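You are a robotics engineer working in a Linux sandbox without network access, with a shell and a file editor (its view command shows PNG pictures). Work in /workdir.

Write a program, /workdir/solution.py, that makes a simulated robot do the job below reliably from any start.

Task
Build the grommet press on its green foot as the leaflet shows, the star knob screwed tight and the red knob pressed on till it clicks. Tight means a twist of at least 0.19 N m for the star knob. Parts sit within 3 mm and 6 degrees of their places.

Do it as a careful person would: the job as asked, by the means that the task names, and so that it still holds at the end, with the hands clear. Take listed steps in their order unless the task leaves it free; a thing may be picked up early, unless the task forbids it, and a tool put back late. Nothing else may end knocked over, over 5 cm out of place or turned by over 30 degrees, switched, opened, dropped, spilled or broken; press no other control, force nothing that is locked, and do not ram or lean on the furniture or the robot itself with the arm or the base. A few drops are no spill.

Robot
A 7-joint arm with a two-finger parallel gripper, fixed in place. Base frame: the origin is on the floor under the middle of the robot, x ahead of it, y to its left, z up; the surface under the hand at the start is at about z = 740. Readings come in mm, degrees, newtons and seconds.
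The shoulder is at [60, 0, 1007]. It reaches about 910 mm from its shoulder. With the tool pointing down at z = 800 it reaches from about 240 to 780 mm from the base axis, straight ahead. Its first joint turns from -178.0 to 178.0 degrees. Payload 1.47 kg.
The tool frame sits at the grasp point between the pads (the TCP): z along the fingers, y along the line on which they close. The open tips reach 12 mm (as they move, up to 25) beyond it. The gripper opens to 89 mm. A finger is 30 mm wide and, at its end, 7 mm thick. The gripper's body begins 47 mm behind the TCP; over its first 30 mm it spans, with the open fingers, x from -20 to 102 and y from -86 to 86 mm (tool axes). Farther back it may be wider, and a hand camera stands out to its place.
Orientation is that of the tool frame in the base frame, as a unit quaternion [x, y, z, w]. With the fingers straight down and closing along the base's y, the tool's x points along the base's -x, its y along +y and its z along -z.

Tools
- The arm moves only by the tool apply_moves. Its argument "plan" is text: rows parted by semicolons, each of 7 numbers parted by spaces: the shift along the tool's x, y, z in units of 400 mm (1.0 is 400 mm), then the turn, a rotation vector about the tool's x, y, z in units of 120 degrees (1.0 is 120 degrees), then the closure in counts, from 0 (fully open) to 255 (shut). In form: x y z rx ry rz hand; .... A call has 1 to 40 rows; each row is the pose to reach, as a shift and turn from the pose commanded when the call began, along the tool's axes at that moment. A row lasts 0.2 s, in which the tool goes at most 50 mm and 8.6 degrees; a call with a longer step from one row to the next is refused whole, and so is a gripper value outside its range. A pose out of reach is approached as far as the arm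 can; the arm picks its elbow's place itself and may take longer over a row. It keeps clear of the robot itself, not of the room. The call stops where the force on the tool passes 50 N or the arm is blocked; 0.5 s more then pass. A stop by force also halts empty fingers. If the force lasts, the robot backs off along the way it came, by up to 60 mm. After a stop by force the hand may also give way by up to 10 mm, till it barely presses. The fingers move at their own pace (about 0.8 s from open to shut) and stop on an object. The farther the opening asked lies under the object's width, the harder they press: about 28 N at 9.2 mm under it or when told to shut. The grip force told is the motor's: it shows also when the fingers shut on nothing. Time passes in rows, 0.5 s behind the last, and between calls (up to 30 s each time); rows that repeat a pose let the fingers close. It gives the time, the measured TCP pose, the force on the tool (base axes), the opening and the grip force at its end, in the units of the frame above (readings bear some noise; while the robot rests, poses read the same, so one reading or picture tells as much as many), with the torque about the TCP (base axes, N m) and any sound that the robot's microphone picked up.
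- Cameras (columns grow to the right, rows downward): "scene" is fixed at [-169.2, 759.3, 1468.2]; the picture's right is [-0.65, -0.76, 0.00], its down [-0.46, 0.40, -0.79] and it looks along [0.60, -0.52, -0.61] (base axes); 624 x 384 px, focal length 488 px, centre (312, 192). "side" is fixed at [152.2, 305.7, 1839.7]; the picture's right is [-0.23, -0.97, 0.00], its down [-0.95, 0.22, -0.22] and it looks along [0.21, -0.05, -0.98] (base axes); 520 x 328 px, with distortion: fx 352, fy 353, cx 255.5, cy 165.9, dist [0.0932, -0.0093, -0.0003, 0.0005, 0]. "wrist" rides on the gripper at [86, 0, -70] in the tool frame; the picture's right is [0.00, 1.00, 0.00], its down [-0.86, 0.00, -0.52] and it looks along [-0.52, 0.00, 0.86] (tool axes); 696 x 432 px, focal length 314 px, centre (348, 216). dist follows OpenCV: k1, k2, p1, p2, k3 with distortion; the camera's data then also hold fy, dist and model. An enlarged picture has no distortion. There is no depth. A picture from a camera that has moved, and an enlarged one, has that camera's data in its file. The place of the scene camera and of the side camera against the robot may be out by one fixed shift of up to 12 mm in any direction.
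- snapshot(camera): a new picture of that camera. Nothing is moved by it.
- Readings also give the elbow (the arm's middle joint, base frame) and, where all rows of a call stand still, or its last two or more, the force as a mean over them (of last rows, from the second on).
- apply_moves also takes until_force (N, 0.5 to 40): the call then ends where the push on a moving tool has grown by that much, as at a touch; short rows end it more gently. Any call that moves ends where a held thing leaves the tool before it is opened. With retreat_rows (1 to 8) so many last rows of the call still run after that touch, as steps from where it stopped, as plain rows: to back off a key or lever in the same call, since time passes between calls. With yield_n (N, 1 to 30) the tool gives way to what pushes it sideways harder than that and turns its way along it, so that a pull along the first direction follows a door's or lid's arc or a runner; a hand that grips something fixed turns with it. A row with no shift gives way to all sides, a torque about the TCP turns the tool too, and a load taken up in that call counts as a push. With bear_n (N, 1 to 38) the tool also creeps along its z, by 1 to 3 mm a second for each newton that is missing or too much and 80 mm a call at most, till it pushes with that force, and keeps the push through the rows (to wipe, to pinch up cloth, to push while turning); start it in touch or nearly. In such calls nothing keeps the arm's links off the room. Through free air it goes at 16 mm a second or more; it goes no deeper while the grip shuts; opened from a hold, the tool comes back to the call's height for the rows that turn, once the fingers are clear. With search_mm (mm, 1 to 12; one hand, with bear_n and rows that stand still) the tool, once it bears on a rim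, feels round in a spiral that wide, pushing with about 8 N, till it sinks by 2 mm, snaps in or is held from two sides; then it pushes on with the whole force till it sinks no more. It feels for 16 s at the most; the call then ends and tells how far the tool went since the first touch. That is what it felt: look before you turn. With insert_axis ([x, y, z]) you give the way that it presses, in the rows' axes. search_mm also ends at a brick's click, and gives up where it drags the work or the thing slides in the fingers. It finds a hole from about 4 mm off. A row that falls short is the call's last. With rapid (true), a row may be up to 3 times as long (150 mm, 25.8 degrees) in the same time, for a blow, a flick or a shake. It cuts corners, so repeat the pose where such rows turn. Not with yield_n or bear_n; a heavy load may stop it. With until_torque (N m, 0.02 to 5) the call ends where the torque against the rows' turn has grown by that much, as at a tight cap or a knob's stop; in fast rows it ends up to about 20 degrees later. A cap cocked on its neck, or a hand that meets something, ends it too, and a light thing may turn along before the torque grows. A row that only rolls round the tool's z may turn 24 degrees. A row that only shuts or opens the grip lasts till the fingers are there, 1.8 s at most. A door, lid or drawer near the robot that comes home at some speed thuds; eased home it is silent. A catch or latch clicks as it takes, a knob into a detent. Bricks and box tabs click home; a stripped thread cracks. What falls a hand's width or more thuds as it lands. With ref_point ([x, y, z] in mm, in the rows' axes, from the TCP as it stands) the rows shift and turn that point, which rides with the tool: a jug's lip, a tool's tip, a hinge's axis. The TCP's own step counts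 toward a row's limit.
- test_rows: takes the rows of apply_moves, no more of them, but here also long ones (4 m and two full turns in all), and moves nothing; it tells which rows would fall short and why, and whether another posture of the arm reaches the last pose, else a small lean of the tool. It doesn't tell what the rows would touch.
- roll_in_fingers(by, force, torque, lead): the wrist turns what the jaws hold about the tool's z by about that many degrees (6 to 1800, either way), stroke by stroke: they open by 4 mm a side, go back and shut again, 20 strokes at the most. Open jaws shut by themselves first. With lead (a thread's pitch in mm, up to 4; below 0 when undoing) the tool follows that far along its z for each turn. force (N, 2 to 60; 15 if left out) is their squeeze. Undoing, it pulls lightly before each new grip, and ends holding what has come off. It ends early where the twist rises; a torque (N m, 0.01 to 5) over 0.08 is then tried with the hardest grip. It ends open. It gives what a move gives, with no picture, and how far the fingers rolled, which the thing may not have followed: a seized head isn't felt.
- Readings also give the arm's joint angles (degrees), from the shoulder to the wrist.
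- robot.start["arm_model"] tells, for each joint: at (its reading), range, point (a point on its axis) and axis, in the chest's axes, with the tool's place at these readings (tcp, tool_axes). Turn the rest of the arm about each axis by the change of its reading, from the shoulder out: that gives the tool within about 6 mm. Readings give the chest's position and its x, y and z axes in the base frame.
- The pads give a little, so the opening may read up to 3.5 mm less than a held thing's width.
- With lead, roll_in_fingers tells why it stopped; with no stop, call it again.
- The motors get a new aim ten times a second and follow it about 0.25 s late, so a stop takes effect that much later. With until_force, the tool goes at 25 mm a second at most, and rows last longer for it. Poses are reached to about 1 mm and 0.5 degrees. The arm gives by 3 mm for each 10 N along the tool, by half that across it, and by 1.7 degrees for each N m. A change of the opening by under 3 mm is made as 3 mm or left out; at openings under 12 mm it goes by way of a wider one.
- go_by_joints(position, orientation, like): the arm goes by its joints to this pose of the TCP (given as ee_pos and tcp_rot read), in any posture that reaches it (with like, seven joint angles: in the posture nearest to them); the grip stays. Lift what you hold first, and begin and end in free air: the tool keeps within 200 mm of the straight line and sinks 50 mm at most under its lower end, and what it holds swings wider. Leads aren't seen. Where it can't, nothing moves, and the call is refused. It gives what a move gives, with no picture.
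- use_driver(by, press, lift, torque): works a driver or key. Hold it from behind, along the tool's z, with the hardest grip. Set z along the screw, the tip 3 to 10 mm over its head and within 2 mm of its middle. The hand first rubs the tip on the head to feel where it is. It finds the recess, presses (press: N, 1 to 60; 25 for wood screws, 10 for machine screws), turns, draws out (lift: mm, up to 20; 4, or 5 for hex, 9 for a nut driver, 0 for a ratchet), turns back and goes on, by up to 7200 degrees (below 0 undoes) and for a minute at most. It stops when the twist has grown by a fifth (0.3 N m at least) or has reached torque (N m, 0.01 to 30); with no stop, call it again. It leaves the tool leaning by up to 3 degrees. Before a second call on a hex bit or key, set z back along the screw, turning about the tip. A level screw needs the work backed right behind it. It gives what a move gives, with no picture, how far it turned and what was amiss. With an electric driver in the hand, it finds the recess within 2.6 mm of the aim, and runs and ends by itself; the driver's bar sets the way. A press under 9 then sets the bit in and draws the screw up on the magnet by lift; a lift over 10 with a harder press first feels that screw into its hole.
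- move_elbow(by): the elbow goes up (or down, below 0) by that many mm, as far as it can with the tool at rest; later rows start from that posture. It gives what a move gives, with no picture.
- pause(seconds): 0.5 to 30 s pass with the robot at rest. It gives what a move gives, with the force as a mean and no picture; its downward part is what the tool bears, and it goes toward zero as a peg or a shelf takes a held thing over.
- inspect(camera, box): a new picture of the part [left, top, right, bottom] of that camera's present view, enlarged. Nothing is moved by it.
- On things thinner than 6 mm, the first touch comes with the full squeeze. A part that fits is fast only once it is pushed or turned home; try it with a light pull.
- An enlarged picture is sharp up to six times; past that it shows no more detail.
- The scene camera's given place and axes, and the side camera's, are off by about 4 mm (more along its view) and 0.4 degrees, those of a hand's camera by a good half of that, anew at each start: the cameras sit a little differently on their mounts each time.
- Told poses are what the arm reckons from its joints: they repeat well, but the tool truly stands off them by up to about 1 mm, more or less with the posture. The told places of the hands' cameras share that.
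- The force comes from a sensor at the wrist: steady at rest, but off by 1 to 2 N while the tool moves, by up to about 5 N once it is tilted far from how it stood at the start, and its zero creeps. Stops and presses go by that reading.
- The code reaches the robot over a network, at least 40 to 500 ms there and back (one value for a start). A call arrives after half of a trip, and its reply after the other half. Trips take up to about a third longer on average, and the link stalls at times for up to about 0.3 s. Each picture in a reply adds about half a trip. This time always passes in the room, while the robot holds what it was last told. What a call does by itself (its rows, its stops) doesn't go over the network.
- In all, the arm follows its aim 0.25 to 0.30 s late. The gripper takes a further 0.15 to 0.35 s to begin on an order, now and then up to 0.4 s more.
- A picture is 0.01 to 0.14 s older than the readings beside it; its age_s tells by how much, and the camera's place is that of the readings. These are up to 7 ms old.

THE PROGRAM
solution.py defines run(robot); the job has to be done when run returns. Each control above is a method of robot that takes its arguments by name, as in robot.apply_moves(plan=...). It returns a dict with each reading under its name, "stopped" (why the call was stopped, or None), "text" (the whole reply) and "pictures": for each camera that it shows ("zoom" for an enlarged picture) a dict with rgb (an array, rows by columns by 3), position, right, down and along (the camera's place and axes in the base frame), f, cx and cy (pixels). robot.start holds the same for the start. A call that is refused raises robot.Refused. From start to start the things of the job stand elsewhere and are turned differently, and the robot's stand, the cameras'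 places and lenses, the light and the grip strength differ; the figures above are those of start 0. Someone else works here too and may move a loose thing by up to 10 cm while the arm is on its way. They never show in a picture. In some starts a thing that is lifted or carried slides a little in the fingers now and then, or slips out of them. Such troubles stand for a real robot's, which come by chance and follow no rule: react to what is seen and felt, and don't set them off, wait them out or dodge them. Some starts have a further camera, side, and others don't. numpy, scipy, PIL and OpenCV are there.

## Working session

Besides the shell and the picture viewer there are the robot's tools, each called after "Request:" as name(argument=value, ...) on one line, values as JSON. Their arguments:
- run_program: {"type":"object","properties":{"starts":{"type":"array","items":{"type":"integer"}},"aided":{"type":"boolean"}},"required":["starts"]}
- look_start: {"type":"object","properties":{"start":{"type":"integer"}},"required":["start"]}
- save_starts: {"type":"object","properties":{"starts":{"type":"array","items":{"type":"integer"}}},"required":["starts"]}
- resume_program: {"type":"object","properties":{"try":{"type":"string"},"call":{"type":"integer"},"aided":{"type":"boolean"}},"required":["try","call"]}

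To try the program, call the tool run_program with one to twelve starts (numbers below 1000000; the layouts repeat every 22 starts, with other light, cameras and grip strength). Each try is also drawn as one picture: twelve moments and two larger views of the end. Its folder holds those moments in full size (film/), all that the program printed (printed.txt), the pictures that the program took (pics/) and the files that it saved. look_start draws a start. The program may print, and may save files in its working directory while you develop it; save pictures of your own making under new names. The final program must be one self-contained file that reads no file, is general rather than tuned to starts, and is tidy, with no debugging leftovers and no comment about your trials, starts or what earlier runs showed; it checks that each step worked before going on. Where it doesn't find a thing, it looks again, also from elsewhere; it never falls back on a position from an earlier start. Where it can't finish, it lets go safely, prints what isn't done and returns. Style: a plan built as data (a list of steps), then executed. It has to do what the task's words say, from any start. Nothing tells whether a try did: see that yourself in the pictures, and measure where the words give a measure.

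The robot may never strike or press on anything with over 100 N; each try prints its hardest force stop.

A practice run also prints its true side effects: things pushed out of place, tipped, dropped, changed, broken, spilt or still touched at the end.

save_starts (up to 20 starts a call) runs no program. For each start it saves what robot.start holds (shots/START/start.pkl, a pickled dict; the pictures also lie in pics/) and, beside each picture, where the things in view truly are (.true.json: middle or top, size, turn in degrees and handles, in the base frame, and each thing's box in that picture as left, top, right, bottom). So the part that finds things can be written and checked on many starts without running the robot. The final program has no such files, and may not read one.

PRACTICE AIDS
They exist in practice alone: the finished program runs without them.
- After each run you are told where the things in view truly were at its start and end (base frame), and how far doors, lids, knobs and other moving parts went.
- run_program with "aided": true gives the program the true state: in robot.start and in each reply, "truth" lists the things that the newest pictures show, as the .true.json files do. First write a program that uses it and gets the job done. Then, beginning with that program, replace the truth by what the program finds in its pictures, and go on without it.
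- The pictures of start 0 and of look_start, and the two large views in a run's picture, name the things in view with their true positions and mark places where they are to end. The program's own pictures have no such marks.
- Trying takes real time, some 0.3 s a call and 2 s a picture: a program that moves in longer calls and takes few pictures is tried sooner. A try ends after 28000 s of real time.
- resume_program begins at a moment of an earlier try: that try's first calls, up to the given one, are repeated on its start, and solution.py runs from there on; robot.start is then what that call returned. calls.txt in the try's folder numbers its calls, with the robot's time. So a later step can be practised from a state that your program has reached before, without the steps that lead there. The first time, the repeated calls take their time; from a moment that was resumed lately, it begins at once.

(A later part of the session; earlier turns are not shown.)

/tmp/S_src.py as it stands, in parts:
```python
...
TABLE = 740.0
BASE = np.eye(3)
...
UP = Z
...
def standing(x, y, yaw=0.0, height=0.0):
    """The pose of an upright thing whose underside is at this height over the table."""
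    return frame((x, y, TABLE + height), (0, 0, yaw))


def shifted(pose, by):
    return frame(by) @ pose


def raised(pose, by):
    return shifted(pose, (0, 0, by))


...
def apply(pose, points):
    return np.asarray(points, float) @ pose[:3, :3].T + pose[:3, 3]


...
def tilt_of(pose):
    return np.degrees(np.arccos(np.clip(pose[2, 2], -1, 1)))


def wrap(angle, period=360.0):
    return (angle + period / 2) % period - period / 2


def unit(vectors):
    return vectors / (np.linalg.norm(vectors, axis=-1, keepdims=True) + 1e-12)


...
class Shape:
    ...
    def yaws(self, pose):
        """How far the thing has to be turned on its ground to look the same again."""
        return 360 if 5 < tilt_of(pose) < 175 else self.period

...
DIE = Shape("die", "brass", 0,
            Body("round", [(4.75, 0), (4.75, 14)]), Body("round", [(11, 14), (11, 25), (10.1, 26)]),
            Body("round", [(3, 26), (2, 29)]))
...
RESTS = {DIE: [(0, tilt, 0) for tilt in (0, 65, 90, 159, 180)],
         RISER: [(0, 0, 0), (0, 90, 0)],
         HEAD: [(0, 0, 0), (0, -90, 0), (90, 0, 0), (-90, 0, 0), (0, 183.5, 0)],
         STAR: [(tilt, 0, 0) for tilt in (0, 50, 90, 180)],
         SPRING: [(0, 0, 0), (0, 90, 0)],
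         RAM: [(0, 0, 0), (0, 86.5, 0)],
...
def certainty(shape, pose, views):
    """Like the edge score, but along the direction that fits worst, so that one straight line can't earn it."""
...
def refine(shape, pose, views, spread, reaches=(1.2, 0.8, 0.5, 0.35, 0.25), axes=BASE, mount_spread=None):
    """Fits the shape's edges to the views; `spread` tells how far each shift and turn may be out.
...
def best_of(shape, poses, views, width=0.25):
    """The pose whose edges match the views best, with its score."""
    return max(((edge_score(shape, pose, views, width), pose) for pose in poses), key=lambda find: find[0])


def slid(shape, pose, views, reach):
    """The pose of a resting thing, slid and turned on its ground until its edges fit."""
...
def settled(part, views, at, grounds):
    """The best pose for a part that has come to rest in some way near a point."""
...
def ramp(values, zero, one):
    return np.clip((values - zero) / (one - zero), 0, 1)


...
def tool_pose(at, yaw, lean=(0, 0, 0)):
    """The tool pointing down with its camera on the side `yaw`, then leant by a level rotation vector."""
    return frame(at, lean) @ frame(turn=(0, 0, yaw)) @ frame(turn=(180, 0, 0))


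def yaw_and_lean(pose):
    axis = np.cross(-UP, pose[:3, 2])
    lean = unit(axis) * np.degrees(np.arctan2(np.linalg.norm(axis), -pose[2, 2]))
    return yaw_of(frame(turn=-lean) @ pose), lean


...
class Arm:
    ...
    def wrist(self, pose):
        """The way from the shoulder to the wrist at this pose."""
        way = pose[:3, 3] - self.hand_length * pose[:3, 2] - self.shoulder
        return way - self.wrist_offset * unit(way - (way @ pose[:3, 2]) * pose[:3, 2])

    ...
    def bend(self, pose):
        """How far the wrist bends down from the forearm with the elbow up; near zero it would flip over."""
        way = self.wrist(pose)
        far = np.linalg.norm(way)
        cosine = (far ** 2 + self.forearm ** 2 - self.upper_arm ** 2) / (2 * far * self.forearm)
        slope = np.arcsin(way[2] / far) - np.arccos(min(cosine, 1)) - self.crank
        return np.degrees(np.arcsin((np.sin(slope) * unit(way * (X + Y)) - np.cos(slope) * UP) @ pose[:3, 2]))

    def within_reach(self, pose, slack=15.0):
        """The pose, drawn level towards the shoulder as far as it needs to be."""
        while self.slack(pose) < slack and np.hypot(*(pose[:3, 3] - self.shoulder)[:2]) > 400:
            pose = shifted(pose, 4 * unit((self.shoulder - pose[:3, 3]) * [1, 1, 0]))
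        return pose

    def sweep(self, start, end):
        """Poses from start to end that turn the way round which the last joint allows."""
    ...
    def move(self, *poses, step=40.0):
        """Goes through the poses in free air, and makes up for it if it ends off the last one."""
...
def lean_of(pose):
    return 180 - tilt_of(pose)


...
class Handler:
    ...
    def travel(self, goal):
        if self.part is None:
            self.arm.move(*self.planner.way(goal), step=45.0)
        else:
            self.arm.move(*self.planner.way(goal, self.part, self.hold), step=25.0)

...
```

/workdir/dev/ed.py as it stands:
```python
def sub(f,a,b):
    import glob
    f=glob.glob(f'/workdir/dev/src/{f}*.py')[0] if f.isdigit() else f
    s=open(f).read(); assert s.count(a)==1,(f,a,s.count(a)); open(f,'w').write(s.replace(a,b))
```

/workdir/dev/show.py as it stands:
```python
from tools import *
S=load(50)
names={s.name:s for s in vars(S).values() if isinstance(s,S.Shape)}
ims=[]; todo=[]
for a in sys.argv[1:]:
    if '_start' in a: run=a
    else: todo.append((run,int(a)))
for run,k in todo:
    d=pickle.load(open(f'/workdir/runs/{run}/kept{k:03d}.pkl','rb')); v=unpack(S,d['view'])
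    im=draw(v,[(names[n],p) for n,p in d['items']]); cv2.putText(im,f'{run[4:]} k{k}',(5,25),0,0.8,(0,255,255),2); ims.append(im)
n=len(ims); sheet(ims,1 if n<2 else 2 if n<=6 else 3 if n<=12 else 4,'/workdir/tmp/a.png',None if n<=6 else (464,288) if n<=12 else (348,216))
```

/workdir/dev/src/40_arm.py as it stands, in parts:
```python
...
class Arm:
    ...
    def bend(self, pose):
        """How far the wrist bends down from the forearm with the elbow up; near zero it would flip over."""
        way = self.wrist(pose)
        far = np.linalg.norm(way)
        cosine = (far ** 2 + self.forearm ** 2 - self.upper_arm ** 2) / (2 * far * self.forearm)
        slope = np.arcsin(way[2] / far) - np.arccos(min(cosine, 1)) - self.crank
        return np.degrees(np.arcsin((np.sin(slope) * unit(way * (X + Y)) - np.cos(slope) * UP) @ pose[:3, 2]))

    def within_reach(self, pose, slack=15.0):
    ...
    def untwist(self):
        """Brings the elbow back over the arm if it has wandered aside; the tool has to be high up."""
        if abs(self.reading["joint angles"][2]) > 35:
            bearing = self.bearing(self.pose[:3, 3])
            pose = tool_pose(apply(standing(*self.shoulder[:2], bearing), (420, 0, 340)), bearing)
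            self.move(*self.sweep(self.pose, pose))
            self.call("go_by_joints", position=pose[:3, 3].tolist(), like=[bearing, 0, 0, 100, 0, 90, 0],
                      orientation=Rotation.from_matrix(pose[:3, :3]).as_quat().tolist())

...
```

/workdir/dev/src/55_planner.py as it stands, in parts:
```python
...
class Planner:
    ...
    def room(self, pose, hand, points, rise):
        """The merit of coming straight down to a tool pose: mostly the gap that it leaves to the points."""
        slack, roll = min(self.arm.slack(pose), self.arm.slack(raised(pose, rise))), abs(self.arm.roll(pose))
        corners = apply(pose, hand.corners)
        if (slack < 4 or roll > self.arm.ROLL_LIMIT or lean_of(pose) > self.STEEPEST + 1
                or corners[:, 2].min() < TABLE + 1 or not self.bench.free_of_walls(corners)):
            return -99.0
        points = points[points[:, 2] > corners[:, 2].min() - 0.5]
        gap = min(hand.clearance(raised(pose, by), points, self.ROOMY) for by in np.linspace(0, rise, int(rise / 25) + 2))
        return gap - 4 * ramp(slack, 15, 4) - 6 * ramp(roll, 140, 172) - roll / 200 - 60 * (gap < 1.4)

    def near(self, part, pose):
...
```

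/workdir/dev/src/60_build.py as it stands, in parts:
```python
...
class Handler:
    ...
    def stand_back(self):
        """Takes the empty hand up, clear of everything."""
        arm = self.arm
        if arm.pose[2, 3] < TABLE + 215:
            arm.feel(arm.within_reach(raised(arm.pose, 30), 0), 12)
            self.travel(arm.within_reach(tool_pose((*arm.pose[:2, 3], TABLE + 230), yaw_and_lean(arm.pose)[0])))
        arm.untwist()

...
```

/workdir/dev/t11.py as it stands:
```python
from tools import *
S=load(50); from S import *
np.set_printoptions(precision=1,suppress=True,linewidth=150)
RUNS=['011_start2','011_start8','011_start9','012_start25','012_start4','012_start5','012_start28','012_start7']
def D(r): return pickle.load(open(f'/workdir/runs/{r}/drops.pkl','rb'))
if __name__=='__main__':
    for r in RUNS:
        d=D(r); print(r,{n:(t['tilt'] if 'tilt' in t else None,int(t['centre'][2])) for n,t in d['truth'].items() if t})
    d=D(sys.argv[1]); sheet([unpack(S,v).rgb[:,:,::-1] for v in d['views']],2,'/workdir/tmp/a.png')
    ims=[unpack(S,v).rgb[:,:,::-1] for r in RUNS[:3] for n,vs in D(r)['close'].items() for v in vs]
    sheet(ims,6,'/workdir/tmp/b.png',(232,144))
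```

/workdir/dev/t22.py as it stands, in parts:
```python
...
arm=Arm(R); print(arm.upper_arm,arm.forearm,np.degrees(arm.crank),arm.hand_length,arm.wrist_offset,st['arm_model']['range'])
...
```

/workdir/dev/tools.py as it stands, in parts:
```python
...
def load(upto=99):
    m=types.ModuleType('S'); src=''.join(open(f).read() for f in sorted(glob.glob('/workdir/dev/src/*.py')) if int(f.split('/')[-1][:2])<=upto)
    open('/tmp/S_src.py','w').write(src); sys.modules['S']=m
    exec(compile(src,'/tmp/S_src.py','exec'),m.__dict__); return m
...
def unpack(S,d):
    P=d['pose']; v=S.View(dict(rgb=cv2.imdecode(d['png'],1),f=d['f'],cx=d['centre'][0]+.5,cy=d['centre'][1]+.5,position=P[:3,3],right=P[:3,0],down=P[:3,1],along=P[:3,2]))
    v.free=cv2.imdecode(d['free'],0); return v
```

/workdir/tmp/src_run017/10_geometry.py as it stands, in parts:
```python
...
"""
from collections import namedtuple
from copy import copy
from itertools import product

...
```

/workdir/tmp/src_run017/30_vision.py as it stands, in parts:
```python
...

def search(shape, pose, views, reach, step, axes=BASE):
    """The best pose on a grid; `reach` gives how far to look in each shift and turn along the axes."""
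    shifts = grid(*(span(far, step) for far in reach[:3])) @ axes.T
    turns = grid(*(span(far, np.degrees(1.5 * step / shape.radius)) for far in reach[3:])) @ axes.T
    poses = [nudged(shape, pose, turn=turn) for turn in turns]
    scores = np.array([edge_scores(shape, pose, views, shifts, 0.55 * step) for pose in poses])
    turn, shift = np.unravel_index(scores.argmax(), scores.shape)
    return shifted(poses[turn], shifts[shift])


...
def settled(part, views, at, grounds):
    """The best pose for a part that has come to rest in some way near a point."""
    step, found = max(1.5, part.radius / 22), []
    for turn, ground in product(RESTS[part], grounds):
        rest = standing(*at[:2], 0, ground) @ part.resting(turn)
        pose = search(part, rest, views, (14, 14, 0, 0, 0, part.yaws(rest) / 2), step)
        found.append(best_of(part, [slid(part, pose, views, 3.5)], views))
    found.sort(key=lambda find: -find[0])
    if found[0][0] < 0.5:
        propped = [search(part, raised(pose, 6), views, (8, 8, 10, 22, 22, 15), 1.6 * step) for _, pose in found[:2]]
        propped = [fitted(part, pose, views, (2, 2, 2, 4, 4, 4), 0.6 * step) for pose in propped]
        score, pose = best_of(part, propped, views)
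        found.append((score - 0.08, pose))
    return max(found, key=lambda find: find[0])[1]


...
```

```bash
cd /workdir/dev; python3 - <<'E'
from ed import sub
sub('10','from collections import namedtuple\n','from collections import namedtuple\nfrom contextlib import suppress\n')
sub('40','''        """How far the wrist bends down from the forearm with the elbow up; near zero it would flip over."""
        way = self.wrist(pose)
        far = np.linalg.norm(way)
''','''        """About how far the wrist keeps from flipping over at this pose, with the elbow up."""
        way = self.wrist(pose)
        far, ahead = np.linalg.norm(way), unit(way * (X + Y))
''')
sub('40','''        return np.degrees(np.arcsin((np.sin(slope) * unit(way * (X + Y)) - np.cos(slope) * UP) @ pose[:3, 2]))
''','''        down, aside = np.arcsin([np.sin(slope) * ahead - np.cos(slope) * UP, np.cross(UP, ahead)] @ pose[:3, 2])
        return np.degrees(down + 0.4 * abs(aside))
''')
sub('40','''        """Brings the elbow back over the arm if it has wandered aside; the tool has to be high up."""
        if abs(self.reading["joint angles"][2]) > 35:
            bearing = self.bearing(self.pose[:3, 3])
            pose = tool_pose(apply(standing(*self.shoulder[:2], bearing), (420, 0, 340)), bearing)
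            self.move(*self.sweep(self.pose, pose))
''','''        """Goes up and brings the arm back into its posture, if the elbow has wandered aside or the wrist has flipped."""
        joints = self.reading["joint angles"]
        if abs(joints[2]) > 35 or abs(joints[4]) > 100 or joints[5] < 0:
            bearing = self.bearing(self.pose[:3, 3])
            pose = tool_pose(apply(standing(*self.shoulder[:2], bearing), (420, 0, 340)), bearing)
            with suppress(Trouble):
                self.move(self.within_reach(raised(self.pose, max(0, pose[2, 3] - self.pose[2, 3]))))
                self.move(*self.sweep(self.pose, pose))
''')
sub('60','''            self.travel(arm.within_reach(tool_pose((*arm.pose[:2, 3], TABLE + 230), yaw_and_lean(arm.pose)[0])))
''','''            with suppress(Trouble):
                self.travel(arm.within_reach(tool_pose((*arm.pose[:2, 3], TABLE + 230), yaw_and_lean(arm.pose)[0])))
''')
sub('55','''        corners = apply(pose, hand.corners)
        if (slack < 4 or roll > self.arm.ROLL_LIMIT or lean_of(pose) > self.STEEPEST + 1
''','''        corners, bend = apply(pose, hand.corners), self.arm.bend(pose)
        if (slack < 4 or bend < 9 or roll > self.arm.ROLL_LIMIT or lean_of(pose) > self.STEEPEST + 1
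''')
sub('55','''        return gap - 4 * ramp(slack, 15, 4) - 6 * ramp(roll, 140, 172) - roll / 200 - 60 * (gap < 1.4)
''','''        strain = 4 * ramp(slack, 15, 4) + 5 * ramp(bend, 18, 9) + 6 * ramp(roll, 140, 172) + roll / 200
        return gap - strain - 60 * (gap < 1.4)
''')
E
cat t22.py; cat t15.py; cat t20.py; tail -60 ../runs/018_start4/log.txt | cut -c1-260
```

```text
from tools import *
S=load(60); from S import *
import re
np.set_printoptions(precision=1,suppress=True,linewidth=150)
st=pickle.load(open(glob.glob('/workdir/shots/*/start.pkl')[0],'rb'))
class R: start=st
arm=Arm(R); print(arm.upper_arm,arm.forearm,np.degrees(arm.crank),arm.hand_length,arm.wrist_offset,st['arm_model']['range'])
for at,j in (((458,-118.2,812.8),36),((619.6,139.9,969.7),70),((270.1,-425,770.5),33),((656.7,33,771.3),46),((463.4,-117.5,1080),81),((561.2,430.7,969.6),82)):
    print(j,arm.bend(tool_pose(at,0)),arm.slack(tool_pose(at,0)))
for r in (350,450,550,650,750):
  for name,ax in (('out',-Y),('side',X),('in',Y)):
    print(r,name,[(l,round(arm.bend(tool_pose((r,0,770),0,l*ax))),round(arm.slack(tool_pose((r,0,770),0,l*ax)))) for l in (0,15,30,45,60)])
from tools import *
S=load(60); from S import *
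import time
S.note=lambda *a: print('   ',*[('%.1f'%x if isinstance(x,float) else x) for x in a])
np.set_printoptions(precision=1,suppress=True,linewidth=150)
st=pickle.load(open(glob.glob('/workdir/shots/*/start.pkl')[0],'rb'))
class R: start=st
arm=Arm(R); b=Bench(arm,None); pl=Planner(arm,b)
d=pickle.load(open('/workdir/runs/011_start8/drops.pkl','rb'))
for s in (FOOT,HOLDER,LEAFLET): b.poses[s]=d['poses'][s.name]
bd=Builder.__new__(Builder); bd.arm,bd.bench,bd.planner,bd.poses=arm,b,pl,b.poses
for step in PLAN:
    part=step.part
    if len(sys.argv)>1 and part.name.split()[0] not in sys.argv[1:]: b.poses[part]=bd.seat(step).poses[0]; continue
    for turn in RESTS[part]:
        b.poses[part]=standing(480,-180,40)@part.resting(turn); print(part.name,turn)
        for hop in range(5):
            t0=time.time()
            if pl.grasp(part,GRIPS[part][:1],bd.seat(step)): break
            for t in RESTS[part]:
                goal=pl.parking(part,t); g=pl.grasp(part,GRIPS[part],goal)
                if g: break
            else: print('STUCK'); break
            b.poses[part]=pl.destination(part,goal,g.hold,g.width+12)[1]; print('    %.1fs'%(time.time()-t0))
    b.poses[part]=bd.seat(step).poses[0]
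from t11 import *
P={s.name:s for s in RESTS}
def stats(part,pose,views):
    ch=Chart(views,apply(pose,part.middle),6); lk=ch.likeness(part,pose); out=[]
    for v in views:
        pts,px,nr=v.edges(part,pose)
        if len(pts)<10: out.append(0); continue
        s=v.edge_strength(px,nr,0.25*v.scale(apply(pose,part.middle))); s=s/(s+1)
        def mom(w): return np.linalg.eigvalsh((nr*w[:,None]).T@nr)[0]
        out.append(mom(s)/max(mom(np.ones(len(s))),3))
    return 'like %.2f weak %s'%(lk,' '.join('%.2f'%o for o in out))
if sys.argv[1]=='t':
  for r in RUNS:
    d=D(r)
    for n,vs in d['close'].items():
        views=[unpack(S,v) for v in vs]; t=d['truth'][n]; sc,p=settled(P[n],views,np.array(t['centre']),[0,16] if t['centre'][2]>765 else [0])
        print('TRUE',r,n,t.get('tilt'),'got %.0f'%tilt_of(p),'d %.1f'%np.linalg.norm(apply(p,P[n].middle)-t['centre']),'%.2f'%sc,stats(P[n],p,views),flush=True)
else:
  for run,ks in (('016_start2',(36,38,44,46,52,56,58)),('016_start3',(48,50,54)),('016_start1',(57,59))):
    for k in ks:
        ds=[pickle.load(open(f'/workdir/runs/{run}/kept{j:03d}.pkl','rb')) for j in (k,k+1)]; views=[unpack(S,d['view']) for d in ds]
        for part in (RAM,SPRING,PALM,RISER):
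            sc,p=settled(part,views,apply(ds[0]['items'][0][1],PALM.middle),[0])
            print('FALSE',run,k,part.name,'%.2f'%sc,stats(part,p,views),flush=True)
sighting die [568.39 438.8  774.04] tilt 0.00 score 0.29 [k74 k75]
finds die [1.37 1.31 1.29 1.13] [[592.76 405.79 750.4 ]]
sighting die [602.29 406.58 750.31] tilt 64.88 score 0.58 [k76 k77]
== die t=748 at [602.2 329.1 974.4] F [-0.3 -0.2 -0.3] T [ 0.04 -0.07 -0.01] op 88.7 gf 0 j [ 51  37 -32  68  19  79 104]
grasp die none
grasp die none
grasp die none
grasp die none
grasp die none
grasp die none
TROUBLE there's no room to take the die t=748 at [602.2 329.1 974.4] F [-0.3 -0.2 -0.3] T [ 0.04 -0.07 -0.01] op 88.7 gf 0 j [ 51  37 -32  68  19  79 104]
sighting die [621.   219.97 773.04] tilt 0.01 score 0.10 [k78 k79]
sighting die [554.66 379.52 775.55] tilt 0.01 score 0.09 [k80 k81]
sighting die [568.42 438.11 774.05] tilt 0.01 score 0.27 [k82 k83]
finds die [1.41 1.32 1.22 1.10] [[599.36 409.9  750.91]]
sighting die [587.93 401.92 750.93] tilt 89.95 score 0.27 [k84 k85]
finds die [1.41 1.32 1.22 1.10] [[599.36 409.9  750.91]]
sighting die [587.4  404.51 750.87] tilt 89.94 score 0.33 [k86 k87]
== die t=842 at [ 419.2  218.4 1079.6] F [-0.3  0.1 -0.3] T [ 0.   -0.06 -0.02] op 88.7 gf 0 j [ 31 -11   0 111   0  81   0]
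TROUBLE the die wasn't found t=842 at [ 419.2  218.4 1079.6] F [-0.3  0.1 -0.3] T [ 0.   -0.06 -0.02] op 88.7 gf 0 j [ 31 -11   0 111   0  81   0]
sighting die [620.97 220.67 773.2 ] tilt 0.01 score 0.09 [k88 k89]
sighting die [554.67 378.82 774.77] tilt 0.01 score 0.10 [k90 k91]
sighting die [567.7  437.38 774.09] tilt 0.01 score 0.22 [k92 k93]
finds die [1.30 1.28 1.19 1.00] [[592.94 404.6  750.4 ]]
sighting die [587.74 402.3  750.94] tilt 89.88 score 0.32 [k94 k95]
finds die [1.30 1.28 1.19 1.00] [[592.94 404.6  750.4 ]]
sighting die [587.8  402.38 750.88] tilt 90.13 score 0.28 [k96 k97]
== die t=922 at [602.5 328.  974.3] F [-0.2  0.1 -0.2] T [ 0.02 -0.04 -0.02] op 88.7 gf 0 j [ 36  34  -7  69   4  77 112]
TROUBLE the die wasn't found t=922 at [602.5 328.  974.3] F [-0.2  0.1 -0.2] T [ 0.02 -0.04 -0.02] op 88.7 gf 0 j [ 36  34  -7  69   4  77 112]
sighting die [620.33 221.33 773.99] tilt 0.01 score 0.09 [k98 k99]
sighting die [554.61 379.53 774.92] tilt 0.02 score 0.08 [k100 k101]
sighting die [568.4  438.12 774.1 ] tilt 0.00 score 0.30 [k102 k103]
finds die [1.37 1.28 1.27 1.10] [[592.83 405.57 750.4 ]]
sighting die [602.38 406.4  750.26] tilt 64.97 score 0.60 [k104 k105]
== die t=993 at [603.  328.9 974.1] F [ 0.   0.  -0.3] T [ 0.05 -0.03 -0.03] op 88.7 gf 0 j [ 52  38 -32  68  20  79 104]
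grasp die none
grasp die none
grasp die none
grasp die none
grasp die none
grasp die none
TROUBLE there's no room to take the die t=993 at [603.  328.9 974.1] F [ 0.   0.  -0.3] T [ 0.05 -0.03 -0.03] op 88.7 gf 0 j [ 52  38 -32  68  20  79 104]
sighting die [620.28 221.38 774.51] tilt 0.01 score 0.10 [k106 k107]
sighting die [554.03 379.51 775.56] tilt 0.01 score 0.08 [k108 k109]
sighting die [568.4  437.42 774.11] tilt 0.00 score 0.23 [k110 k111]
finds die [1.27 1.27 1.23 1.14] [[601.56 405.9  750.4 ]]
sighting die [588.19 402.93 750.94] tilt 89.94 score 0.20 [k112 k113]
finds die [1.27 1.27 1.23 1.14] [[601.56 405.9  750.4 ]]
sighting die [587.98 402.88 750.86] tilt 90.11 score 0.25 [k114 k115]
== die t=1088 at [ 420.7  215.5 1080.3] F [-0.1  0.  -0.2] T [ 0.03 -0.05 -0.02] op 88.7 gf 0 j [ 31 -11   0 110   0  81   0]
TROUBLE the die wasn't found t=1088 at [ 420.7  215.5 1080.3] F [-0.1  0.  -0.2] T [ 0.03 -0.05 -0.02] op 88.7 gf 0 j [ 31 -11   0 110   0  81   0]
sighting die [620.33 219.95 774.67] tilt 0.00 score 0.09 [k116 k117]
sighting die [555.35 378.85 775.58] tilt 0.01 score 0.09 [k118 k119]
sighting die [567.69 437.39 774.08] tilt 0.00 score 0.28 [k120 k121]
finds die [1.29 1.22 1.09 0.99] [[597.5  407.55 750.4 ]]
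sighting die [587.78 402.34 750.88] tilt 89.96 score 0.32 [k122 k123]
finds die [1.29 1.22 1.09 0.99] [[597.5  407.55 750.4 ]]
sighting die [587.76 401.6  750.94] tilt 90.01 score 0.19 [k124 k125]
== die t=1166 at [607.5 330.9 974.5] F [-0.2 -0.1  0.1] T [ 0.04 -0.04 -0.03] op 88.7 gf 0 j [ 36  35  -7  67   4  78 112]
TROUBLE the die wasn't found t=1166 at [607.5 330.9 974.5] F [-0.2 -0.1  0.1] T [ 0.04 -0.04 -0.03] op 88.7 gf 0 j [ 36  35  -7  67   4  78 112]
```

```bash
cd /workdir/dev; python3 show.py 018_start4 76 77 84 85 86 87; cat t11.py; grep -n "sighting\|DROP\|grasp" ../runs/018_start2/log.txt | head -30 | cut -c1-200
```

```text
from tools import *
S=load(50); from S import *
np.set_printoptions(precision=1,suppress=True,linewidth=150)
RUNS=['011_start2','011_start8','011_start9','012_start25','012_start4','012_start5','012_start28','012_start7']
def D(r): return pickle.load(open(f'/workdir/runs/{r}/drops.pkl','rb'))
if __name__=='__main__':
    for r in RUNS:
        d=D(r); print(r,{n:(t['tilt'] if 'tilt' in t else None,int(t['centre'][2])) for n,t in d['truth'].items() if t})
    d=D(sys.argv[1]); sheet([unpack(S,v).rgb[:,:,::-1] for v in d['views']],2,'/workdir/tmp/a.png')
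    ims=[unpack(S,v).rgb[:,:,::-1] for r in RUNS[:3] for n,vs in D(r)['close'].items() for v in vs]
    sheet(ims,6,'/workdir/tmp/b.png',(232,144))
10:grasp die 25.11 roll 53.16 lean 0.00 0.00 to tilt 0.00 hold [ 0.    0.   41.15] width 22 40 slack 154.68
14:DROP die 6 6 [80.  0. 56.]
16:sighting die [ 523.8  -212.94  773.82] tilt 0.01 score 0.07 [k2 k3]
17:sighting die [ 612.96 -130.35  774.14] tilt 0.01 score 0.08 [k4 k5]
18:sighting die [633.62 -75.45 774.02] tilt 0.00 score 0.24 [k6 k7]
20:sighting die [ 594.83 -187.    751.32] tilt 89.87 score 0.63 [k8 k9]
22:grasp die none
23:grasp die none
24:grasp die none
25:grasp die none
26:grasp die none
27:grasp die none
29:sighting die [ 524.47 -211.48  775.3 ] tilt 0.00 score 0.08 [k10 k11]
30:sighting die [ 612.91 -131.07  774.91] tilt 0.01 score 0.08 [k12 k13]
31:sighting die [634.33 -75.47 774.06] tilt 0.01 score 0.32 [k14 k15]
33:sighting die [ 594.97 -186.71  751.21] tilt 90.16 score 0.70 [k16 k17]
35:grasp die none
36:grasp die none
37:grasp die none
38:grasp die none
39:grasp die none
40:grasp die none
42:sighting die [ 524.45 -212.16  774.55] tilt 0.01 score 0.09 [k18 k19]
43:sighting die [ 612.92 -131.07  774.88] tilt 0.00 score 0.09 [k20 k21]
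44:sighting die [634.34 -75.46 774.03] tilt 0.00 score 0.29 [k22 k23]
46:sighting die [ 595.19 -186.43  751.26] tilt 89.99 score 0.68 [k24 k25]
48:grasp die none
49:grasp die none
50:grasp die none
51:grasp die none
```

View /workdir/tmp/a.png

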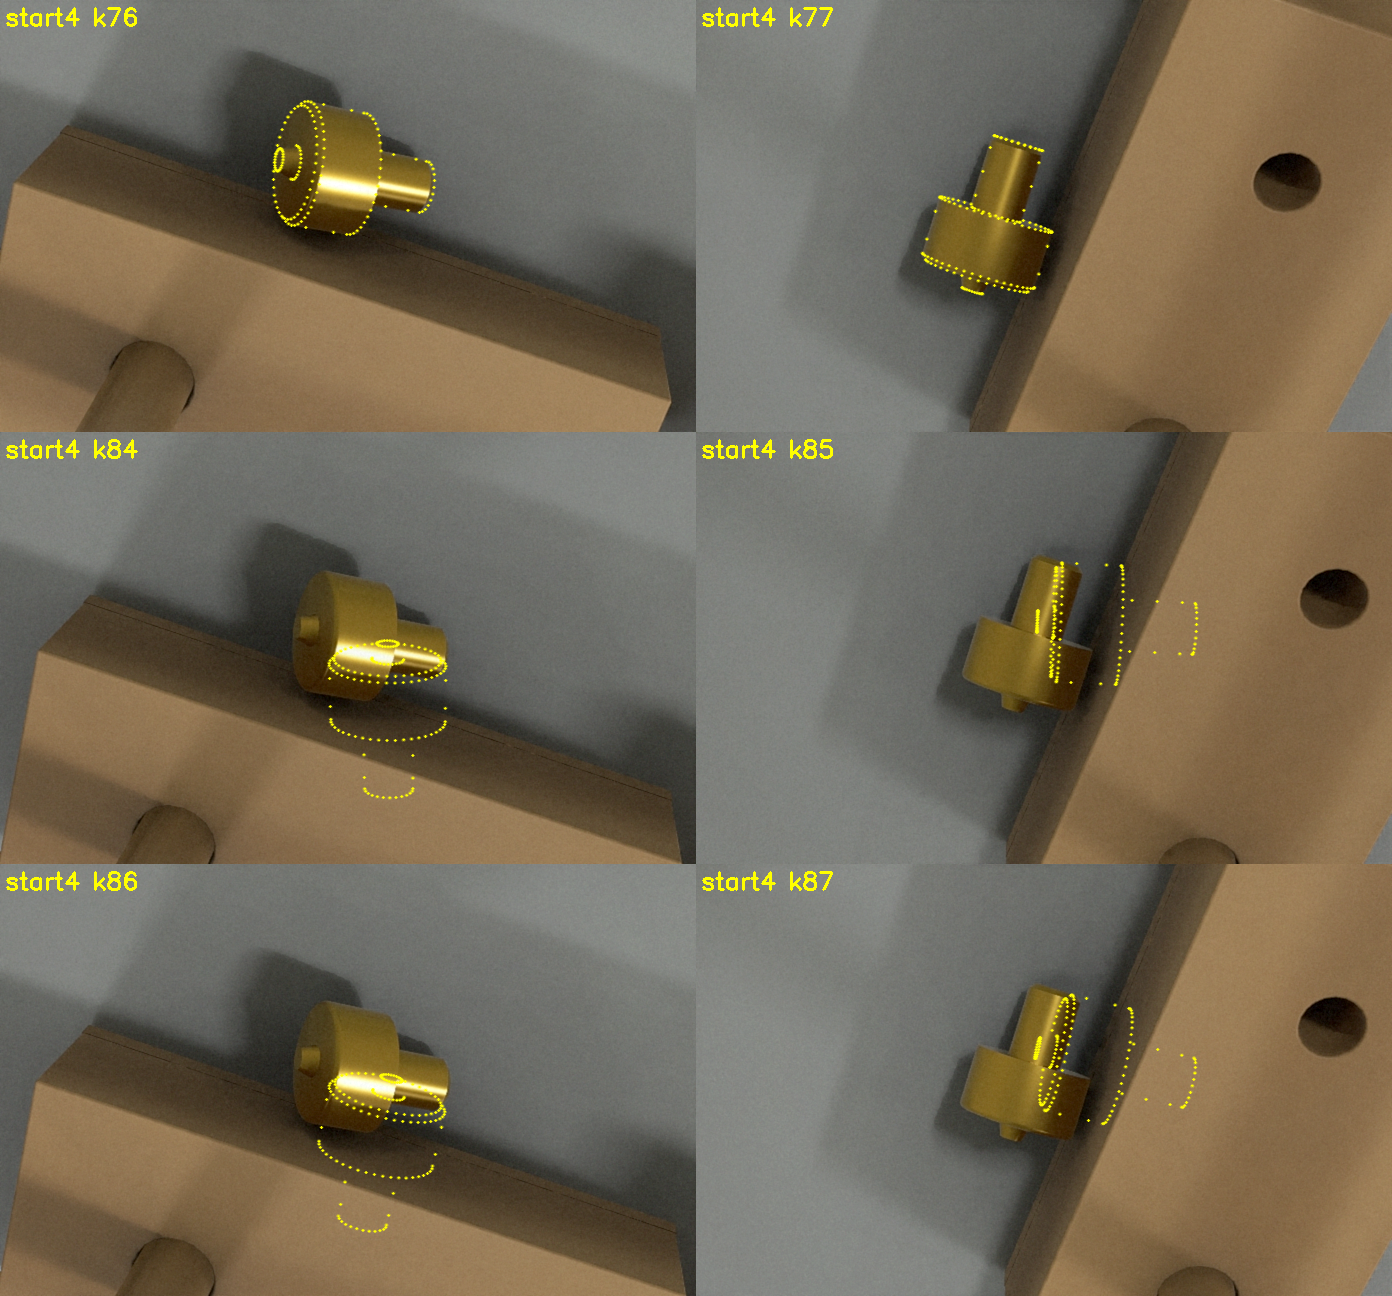

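```bash
cd /workdir/dev; python3 - <<'E'
from ed import sub
sub('30','''def search(shape, pose, views, reach, step, axes=BASE):
    """The best pose on a grid; `reach` gives how far to look in each shift and turn along the axes."""
''','''def peaks(shape, pose, views, reach, step, axes=BASE):
    """The poses on a grid that fit better than their neighbours, the best first.

    `reach` gives how far to look in each shift and turn along the axes.
    """
''')
sub('30','''    turn, shift = np.unravel_index(scores.argmax(), scores.shape)
    return shifted(poses[turn], shifts[shift])
''','''    while scores.max() >= 0:
        turn, shift = np.unravel_index(scores.argmax(), scores.shape)
        yield shifted(poses[turn], shifts[shift])
        scores[np.ix_(np.radians(np.linalg.norm(wrap(turns - turns[turn]), axis=1)) * shape.radius < 3.5 * step,
                      np.linalg.norm(shifts - shifts[shift], axis=1) < 2.5 * step)] = -1


def search(*arguments):
    return next(peaks(*arguments))
''')
sub('30','''        pose = search(part, rest, views, (14, 14, 0, 0, 0, part.yaws(rest) / 2), step)
        found.append(best_of(part, [slid(part, pose, views, 3.5)], views))
''','''        turn = part.yaws(rest) / 2
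        rough = [refine(part, pose, views, (1, 1, 0, 0, 0, min(turn, 6)), (2, 1.2, 0.8))
                 for pose in islice(peaks(part, rest, views, (18, 18, 0, 0, 0, turn), step), 8)]
        found.append(best_of(part, [slid(part, best_of(part, rough, views, 0.35)[1], views, 3.5)], views))
''')
sub('10','from itertools import product','from itertools import islice, product')
E
cat > t23.py <<'E'
from t11 import *
import time
S.note=lambda *a: None
P={s.name:s for s in RESTS}
if sys.argv[1]=='d':
  for run,ks,at,true in (('018_start4',(8,76,84,86,94,96,112,122),(592.8,405.5,750),(602.3,406.5,750.3)),('018_start2',(8,16,24),(590,-180,750),(594.9,-186.8,751.3))):
    for k in ks:
        ds=[pickle.load(open(f'/workdir/runs/{run}/kept{j:03d}.pkl','rb')) for j in (k,k+1)]; views=[unpack(S,d['view']) for d in ds]
        t0=time.time(); p=settled(DIE,views,np.array(at),[0,36])
        print(run,k,apply(p,DIE.middle)-true,'%.0f %.2f  %.1fs'%(tilt_of(p),certainty(DIE,p,views),time.time()-t0),flush=True)
else:
  for r in RUNS:
    d=D(r)
    for n,vs in d['close'].items():
        t0=time.time(); views=[unpack(S,v) for v in vs]; t=d['truth'][n]; p=settled(P[n],views,np.array(t['centre'])+[7,-6,0],[0,16] if t['centre'][2]>765 else [0])
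        print('TRUE',r,n,t.get('tilt'),'got %.0f'%tilt_of(p),'d %.1f'%np.linalg.norm(apply(p,P[n].middle)-t['centre']),'%.2f %.1fs'%(certainty(P[n],p,views),time.time()-t0),flush=True)
E
(timeout 550 python3 t23.py t > ../tmp/o1.txt 2>&1 &) ; timeout 500 python3 t23.py d; sleep 100; cat ../tmp/o1.txt
```

```text
018_start4 8 [-0.5  0.2 -0.2] 65 0.50  6.2s
018_start4 76 [-0.   0.1  0. ] 65 0.59  6.2s
018_start4 84 [-0.1 -0.1  0. ] 65 0.58  6.5s
018_start4 86 [-0.1  0.  -0. ] 65 0.61  6.4s
018_start4 94 [-0.2 -0.1  0.1] 65 0.59  6.5s
018_start4 96 [ 0.  -0.1  0.2] 65 0.59  6.3s
018_start4 112 [-0.2 -0.2 -0.1] 65 0.61  6.1s
018_start4 122 [-0.1  0.1 -0.1] 65 0.62  6.2s
018_start2 8 [-0.1  0.3 -0.1] 90 0.61  6.0s
018_start2 16 [ 0.1  0.1 -0.1] 90 0.68  5.6s
018_start2 24 [0.3 0.4 0.1] 90 0.68  6.1s
TRUE 011_start2 die 180 got 180 d 1.2 0.75 3.1s
TRUE 011_start2 riser 0 got 0 d 0.8 0.91 4.0s
TRUE 011_start2 star knob 180 got 180 d 0.7 0.59 3.7s
TRUE 011_start2 spring 0 got 0 d 0.9 0.63 2.1s
TRUE 011_start2 ram 86 got 86 d 1.1 0.58 2.0s
TRUE 011_start2 red knob 180 got 180 d 0.8 0.83 3.7s
TRUE 011_start8 die 65 got 65 d 0.7 0.63 3.5s
TRUE 011_start8 riser 0 got 0 d 1.6 0.88 4.3s
TRUE 011_start8 head 0 got 0 d 1.3 0.67 17.8s
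TRUE 011_start8 star knob 180 got 180 d 0.9 0.55 3.7s
TRUE 011_start8 spring 180 got 0 d 1.0 0.56 1.8s
TRUE 011_start8 ram 0 got 0 d 0.7 0.61 3.2s
TRUE 011_start8 red knob 180 got 179 d 1.2 0.75 3.3s
TRUE 011_start9 die 65 got 65 d 0.3 0.67 3.1s
TRUE 011_start9 riser 0 got 0 d 0.3 0.92 3.9s
TRUE 011_start9 head 0 got 0 d 1.4 0.73 17.9s
TRUE 011_start9 star knob 180 got 180 d 0.7 0.56 3.7s
TRUE 011_start9 spring 90 got 90 d 0.9 0.60 2.0s
TRUE 011_start9 ram 0 got 0 d 0.6 0.70 3.4s
TRUE 011_start9 red knob 180 got 180 d 0.6 0.79 3.4s
TRUE 012_start25 die 65 got 65 d 0.7 0.72 3.2s
TRUE 012_start25 riser 90 got 90 d 0.5 0.82 2.2s
TRUE 012_start25 head 0 got 0 d 1.5 0.70 18.4s
TRUE 012_start25 star knob 180 got 180 d 0.2 0.56 3.6s
TRUE 012_start25 spring 90 got 90 d 0.5 0.60 1.7s
TRUE 012_start25 ram 0 got 0 d 0.5 0.62 2.7s
TRUE 012_start25 red knob 180 got 180 d 0.8 0.79 2.9s
TRUE 012_start4 die 65 got 65 d 0.5 0.66 3.0s
TRUE 012_start4 riser 0 got 0 d 0.7 0.83 3.5s
TRUE 012_start4 head 90 got 90 d 0.9 0.63 15.0s
TRUE 012_start4 star knob 50 got 50 d 0.5 0.53 13.3s
TRUE 012_start4 spring 90 got 89 d 0.7 0.46 1.6s
TRUE 012_start4 ram 0 got 0 d 1.3 0.64 2.9s
```

```bash
cd /workdir/dev; head -12 ../runs/018_start2/log.txt | cut -c1-200; ls ../runs/018_start2 | head -20; cat ../runs/018_start2/calls.txt | cut -c1-150 | sed -n '25,75p'; python3 show.py 018_start2 8 9
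```

```text
foot [0.79 0.43]
calibrate [ 467.33 -268.88  740.  ] 45.12 [0.75 0.78 0.81 0.77]
finds holder [1.55 0.91 0.87] [[ 623.28 -102.91  758.  ] [ 613.56 -129.59  758.  ]]
finds red knob [1.54 0.76 0.64] [[ 589.87 -229.82  756.5 ]]
finds head [1.45 0.75 0.68] [[ 453.42 -374.5   759.5 ] [ 509.63 -376.05  759.5 ] [ 432.35 -393.66  759.5 ]]
finds riser [1.58 0.72 0.65] [[ 294.64 -248.02  772.  ] [ 270.3 -417.3  772. ] [954.47  92.62 772.  ]]
finds star knob [1.55 0.88 0.60] [[ 269.5  -425.36  752.  ] [945.92  89.02 752.  ] [816.82 225.88 752.  ]]
finds spring [1.19 0.50 0.43] [[546.28 -16.14 755.  ] [663.66 -99.67 755.  ] [ 651.25 -139.98  755.  ]]
== die t=49 at [ 331.  -218.8 1078.1] F [ 0.2  0.1 -0.1] T [-0.03  0.04  0.  ] op 88.7 gf 0 j [-61 -27  17 123   8  82 143]
grasp die 25.11 roll 53.16 lean 0.00 0.00 to tilt 0.00 hold [ 0.    0.   41.15] width 22 40 slack 154.68
measure die [ 612.75 -131.52  761.92] -110.17 moved [-0.18 -0.46 -0.08] score 0.85 k0
measure die [ 613.15 -131.51  761.88] -110.17 moved [ 0.4   0.02 -0.04] score 0.86 k1
calls.txt
film
film.png
kept000.pkl
kept001.pkl
kept002.pkl
kept003.pkl
kept004.pkl
kept005.pkl
kept006.pkl
kept007.pkl
kept008.pkl
kept009.pkl
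kept010.pkl
kept011.pkl
kept012.pkl
kept013.pkl
kept014.pkl
kept015.pkl
kept016.pkl
25 34.4 s snapshot
26 35.5 s apply_moves
27 42.2 s apply_moves
28 43.6 s apply_moves
29 43.8 s snapshot
30 44.9 s apply_moves
31 48.7 s apply_moves
32 48.9 s snapshot
33 68.8 s apply_moves
34 71.8 s apply_moves
35 74.0 s apply_moves
36 74.2 s inspect
37 75.4 s apply_moves
38 76.4 s apply_moves
39 77.9 s apply_moves
40 78.0 s inspect
41 80.1 s apply_moves
42 81.7 s apply_moves
43 83.3 s apply_moves
44 86.2 s apply_moves
45 87.8 s apply_moves
46 89.0 s apply_moves
47 90.9 s apply_moves
48 93.0 s apply_moves
49 95.2 s apply_moves
50 96.5 s apply_moves
51 102.1 s apply_moves
52 102.2 s snapshot
53 103.3 s apply_moves
54 108.6 s apply_moves
55 108.7 s snapshot
56 109.8 s apply_moves
57 116.3 s apply_moves
58 116.4 s snapshot
59 117.5 s apply_moves
60 122.8 s apply_moves
61 122.9 s snapshot
62 124.3 s apply_moves
63 127.5 s apply_moves
64 127.6 s inspect
65 128.8 s apply_moves
66 132.4 s apply_moves
67 132.5 s inspect
68 133.9 s apply_moves
69 136.2 s apply_moves
70 136.3 s inspect
71 137.4 s apply_moves
72 141.0 s apply_moves
73 141.2 s inspect
74 142.6 s apply_moves
75 144.0 s apply_moves
```

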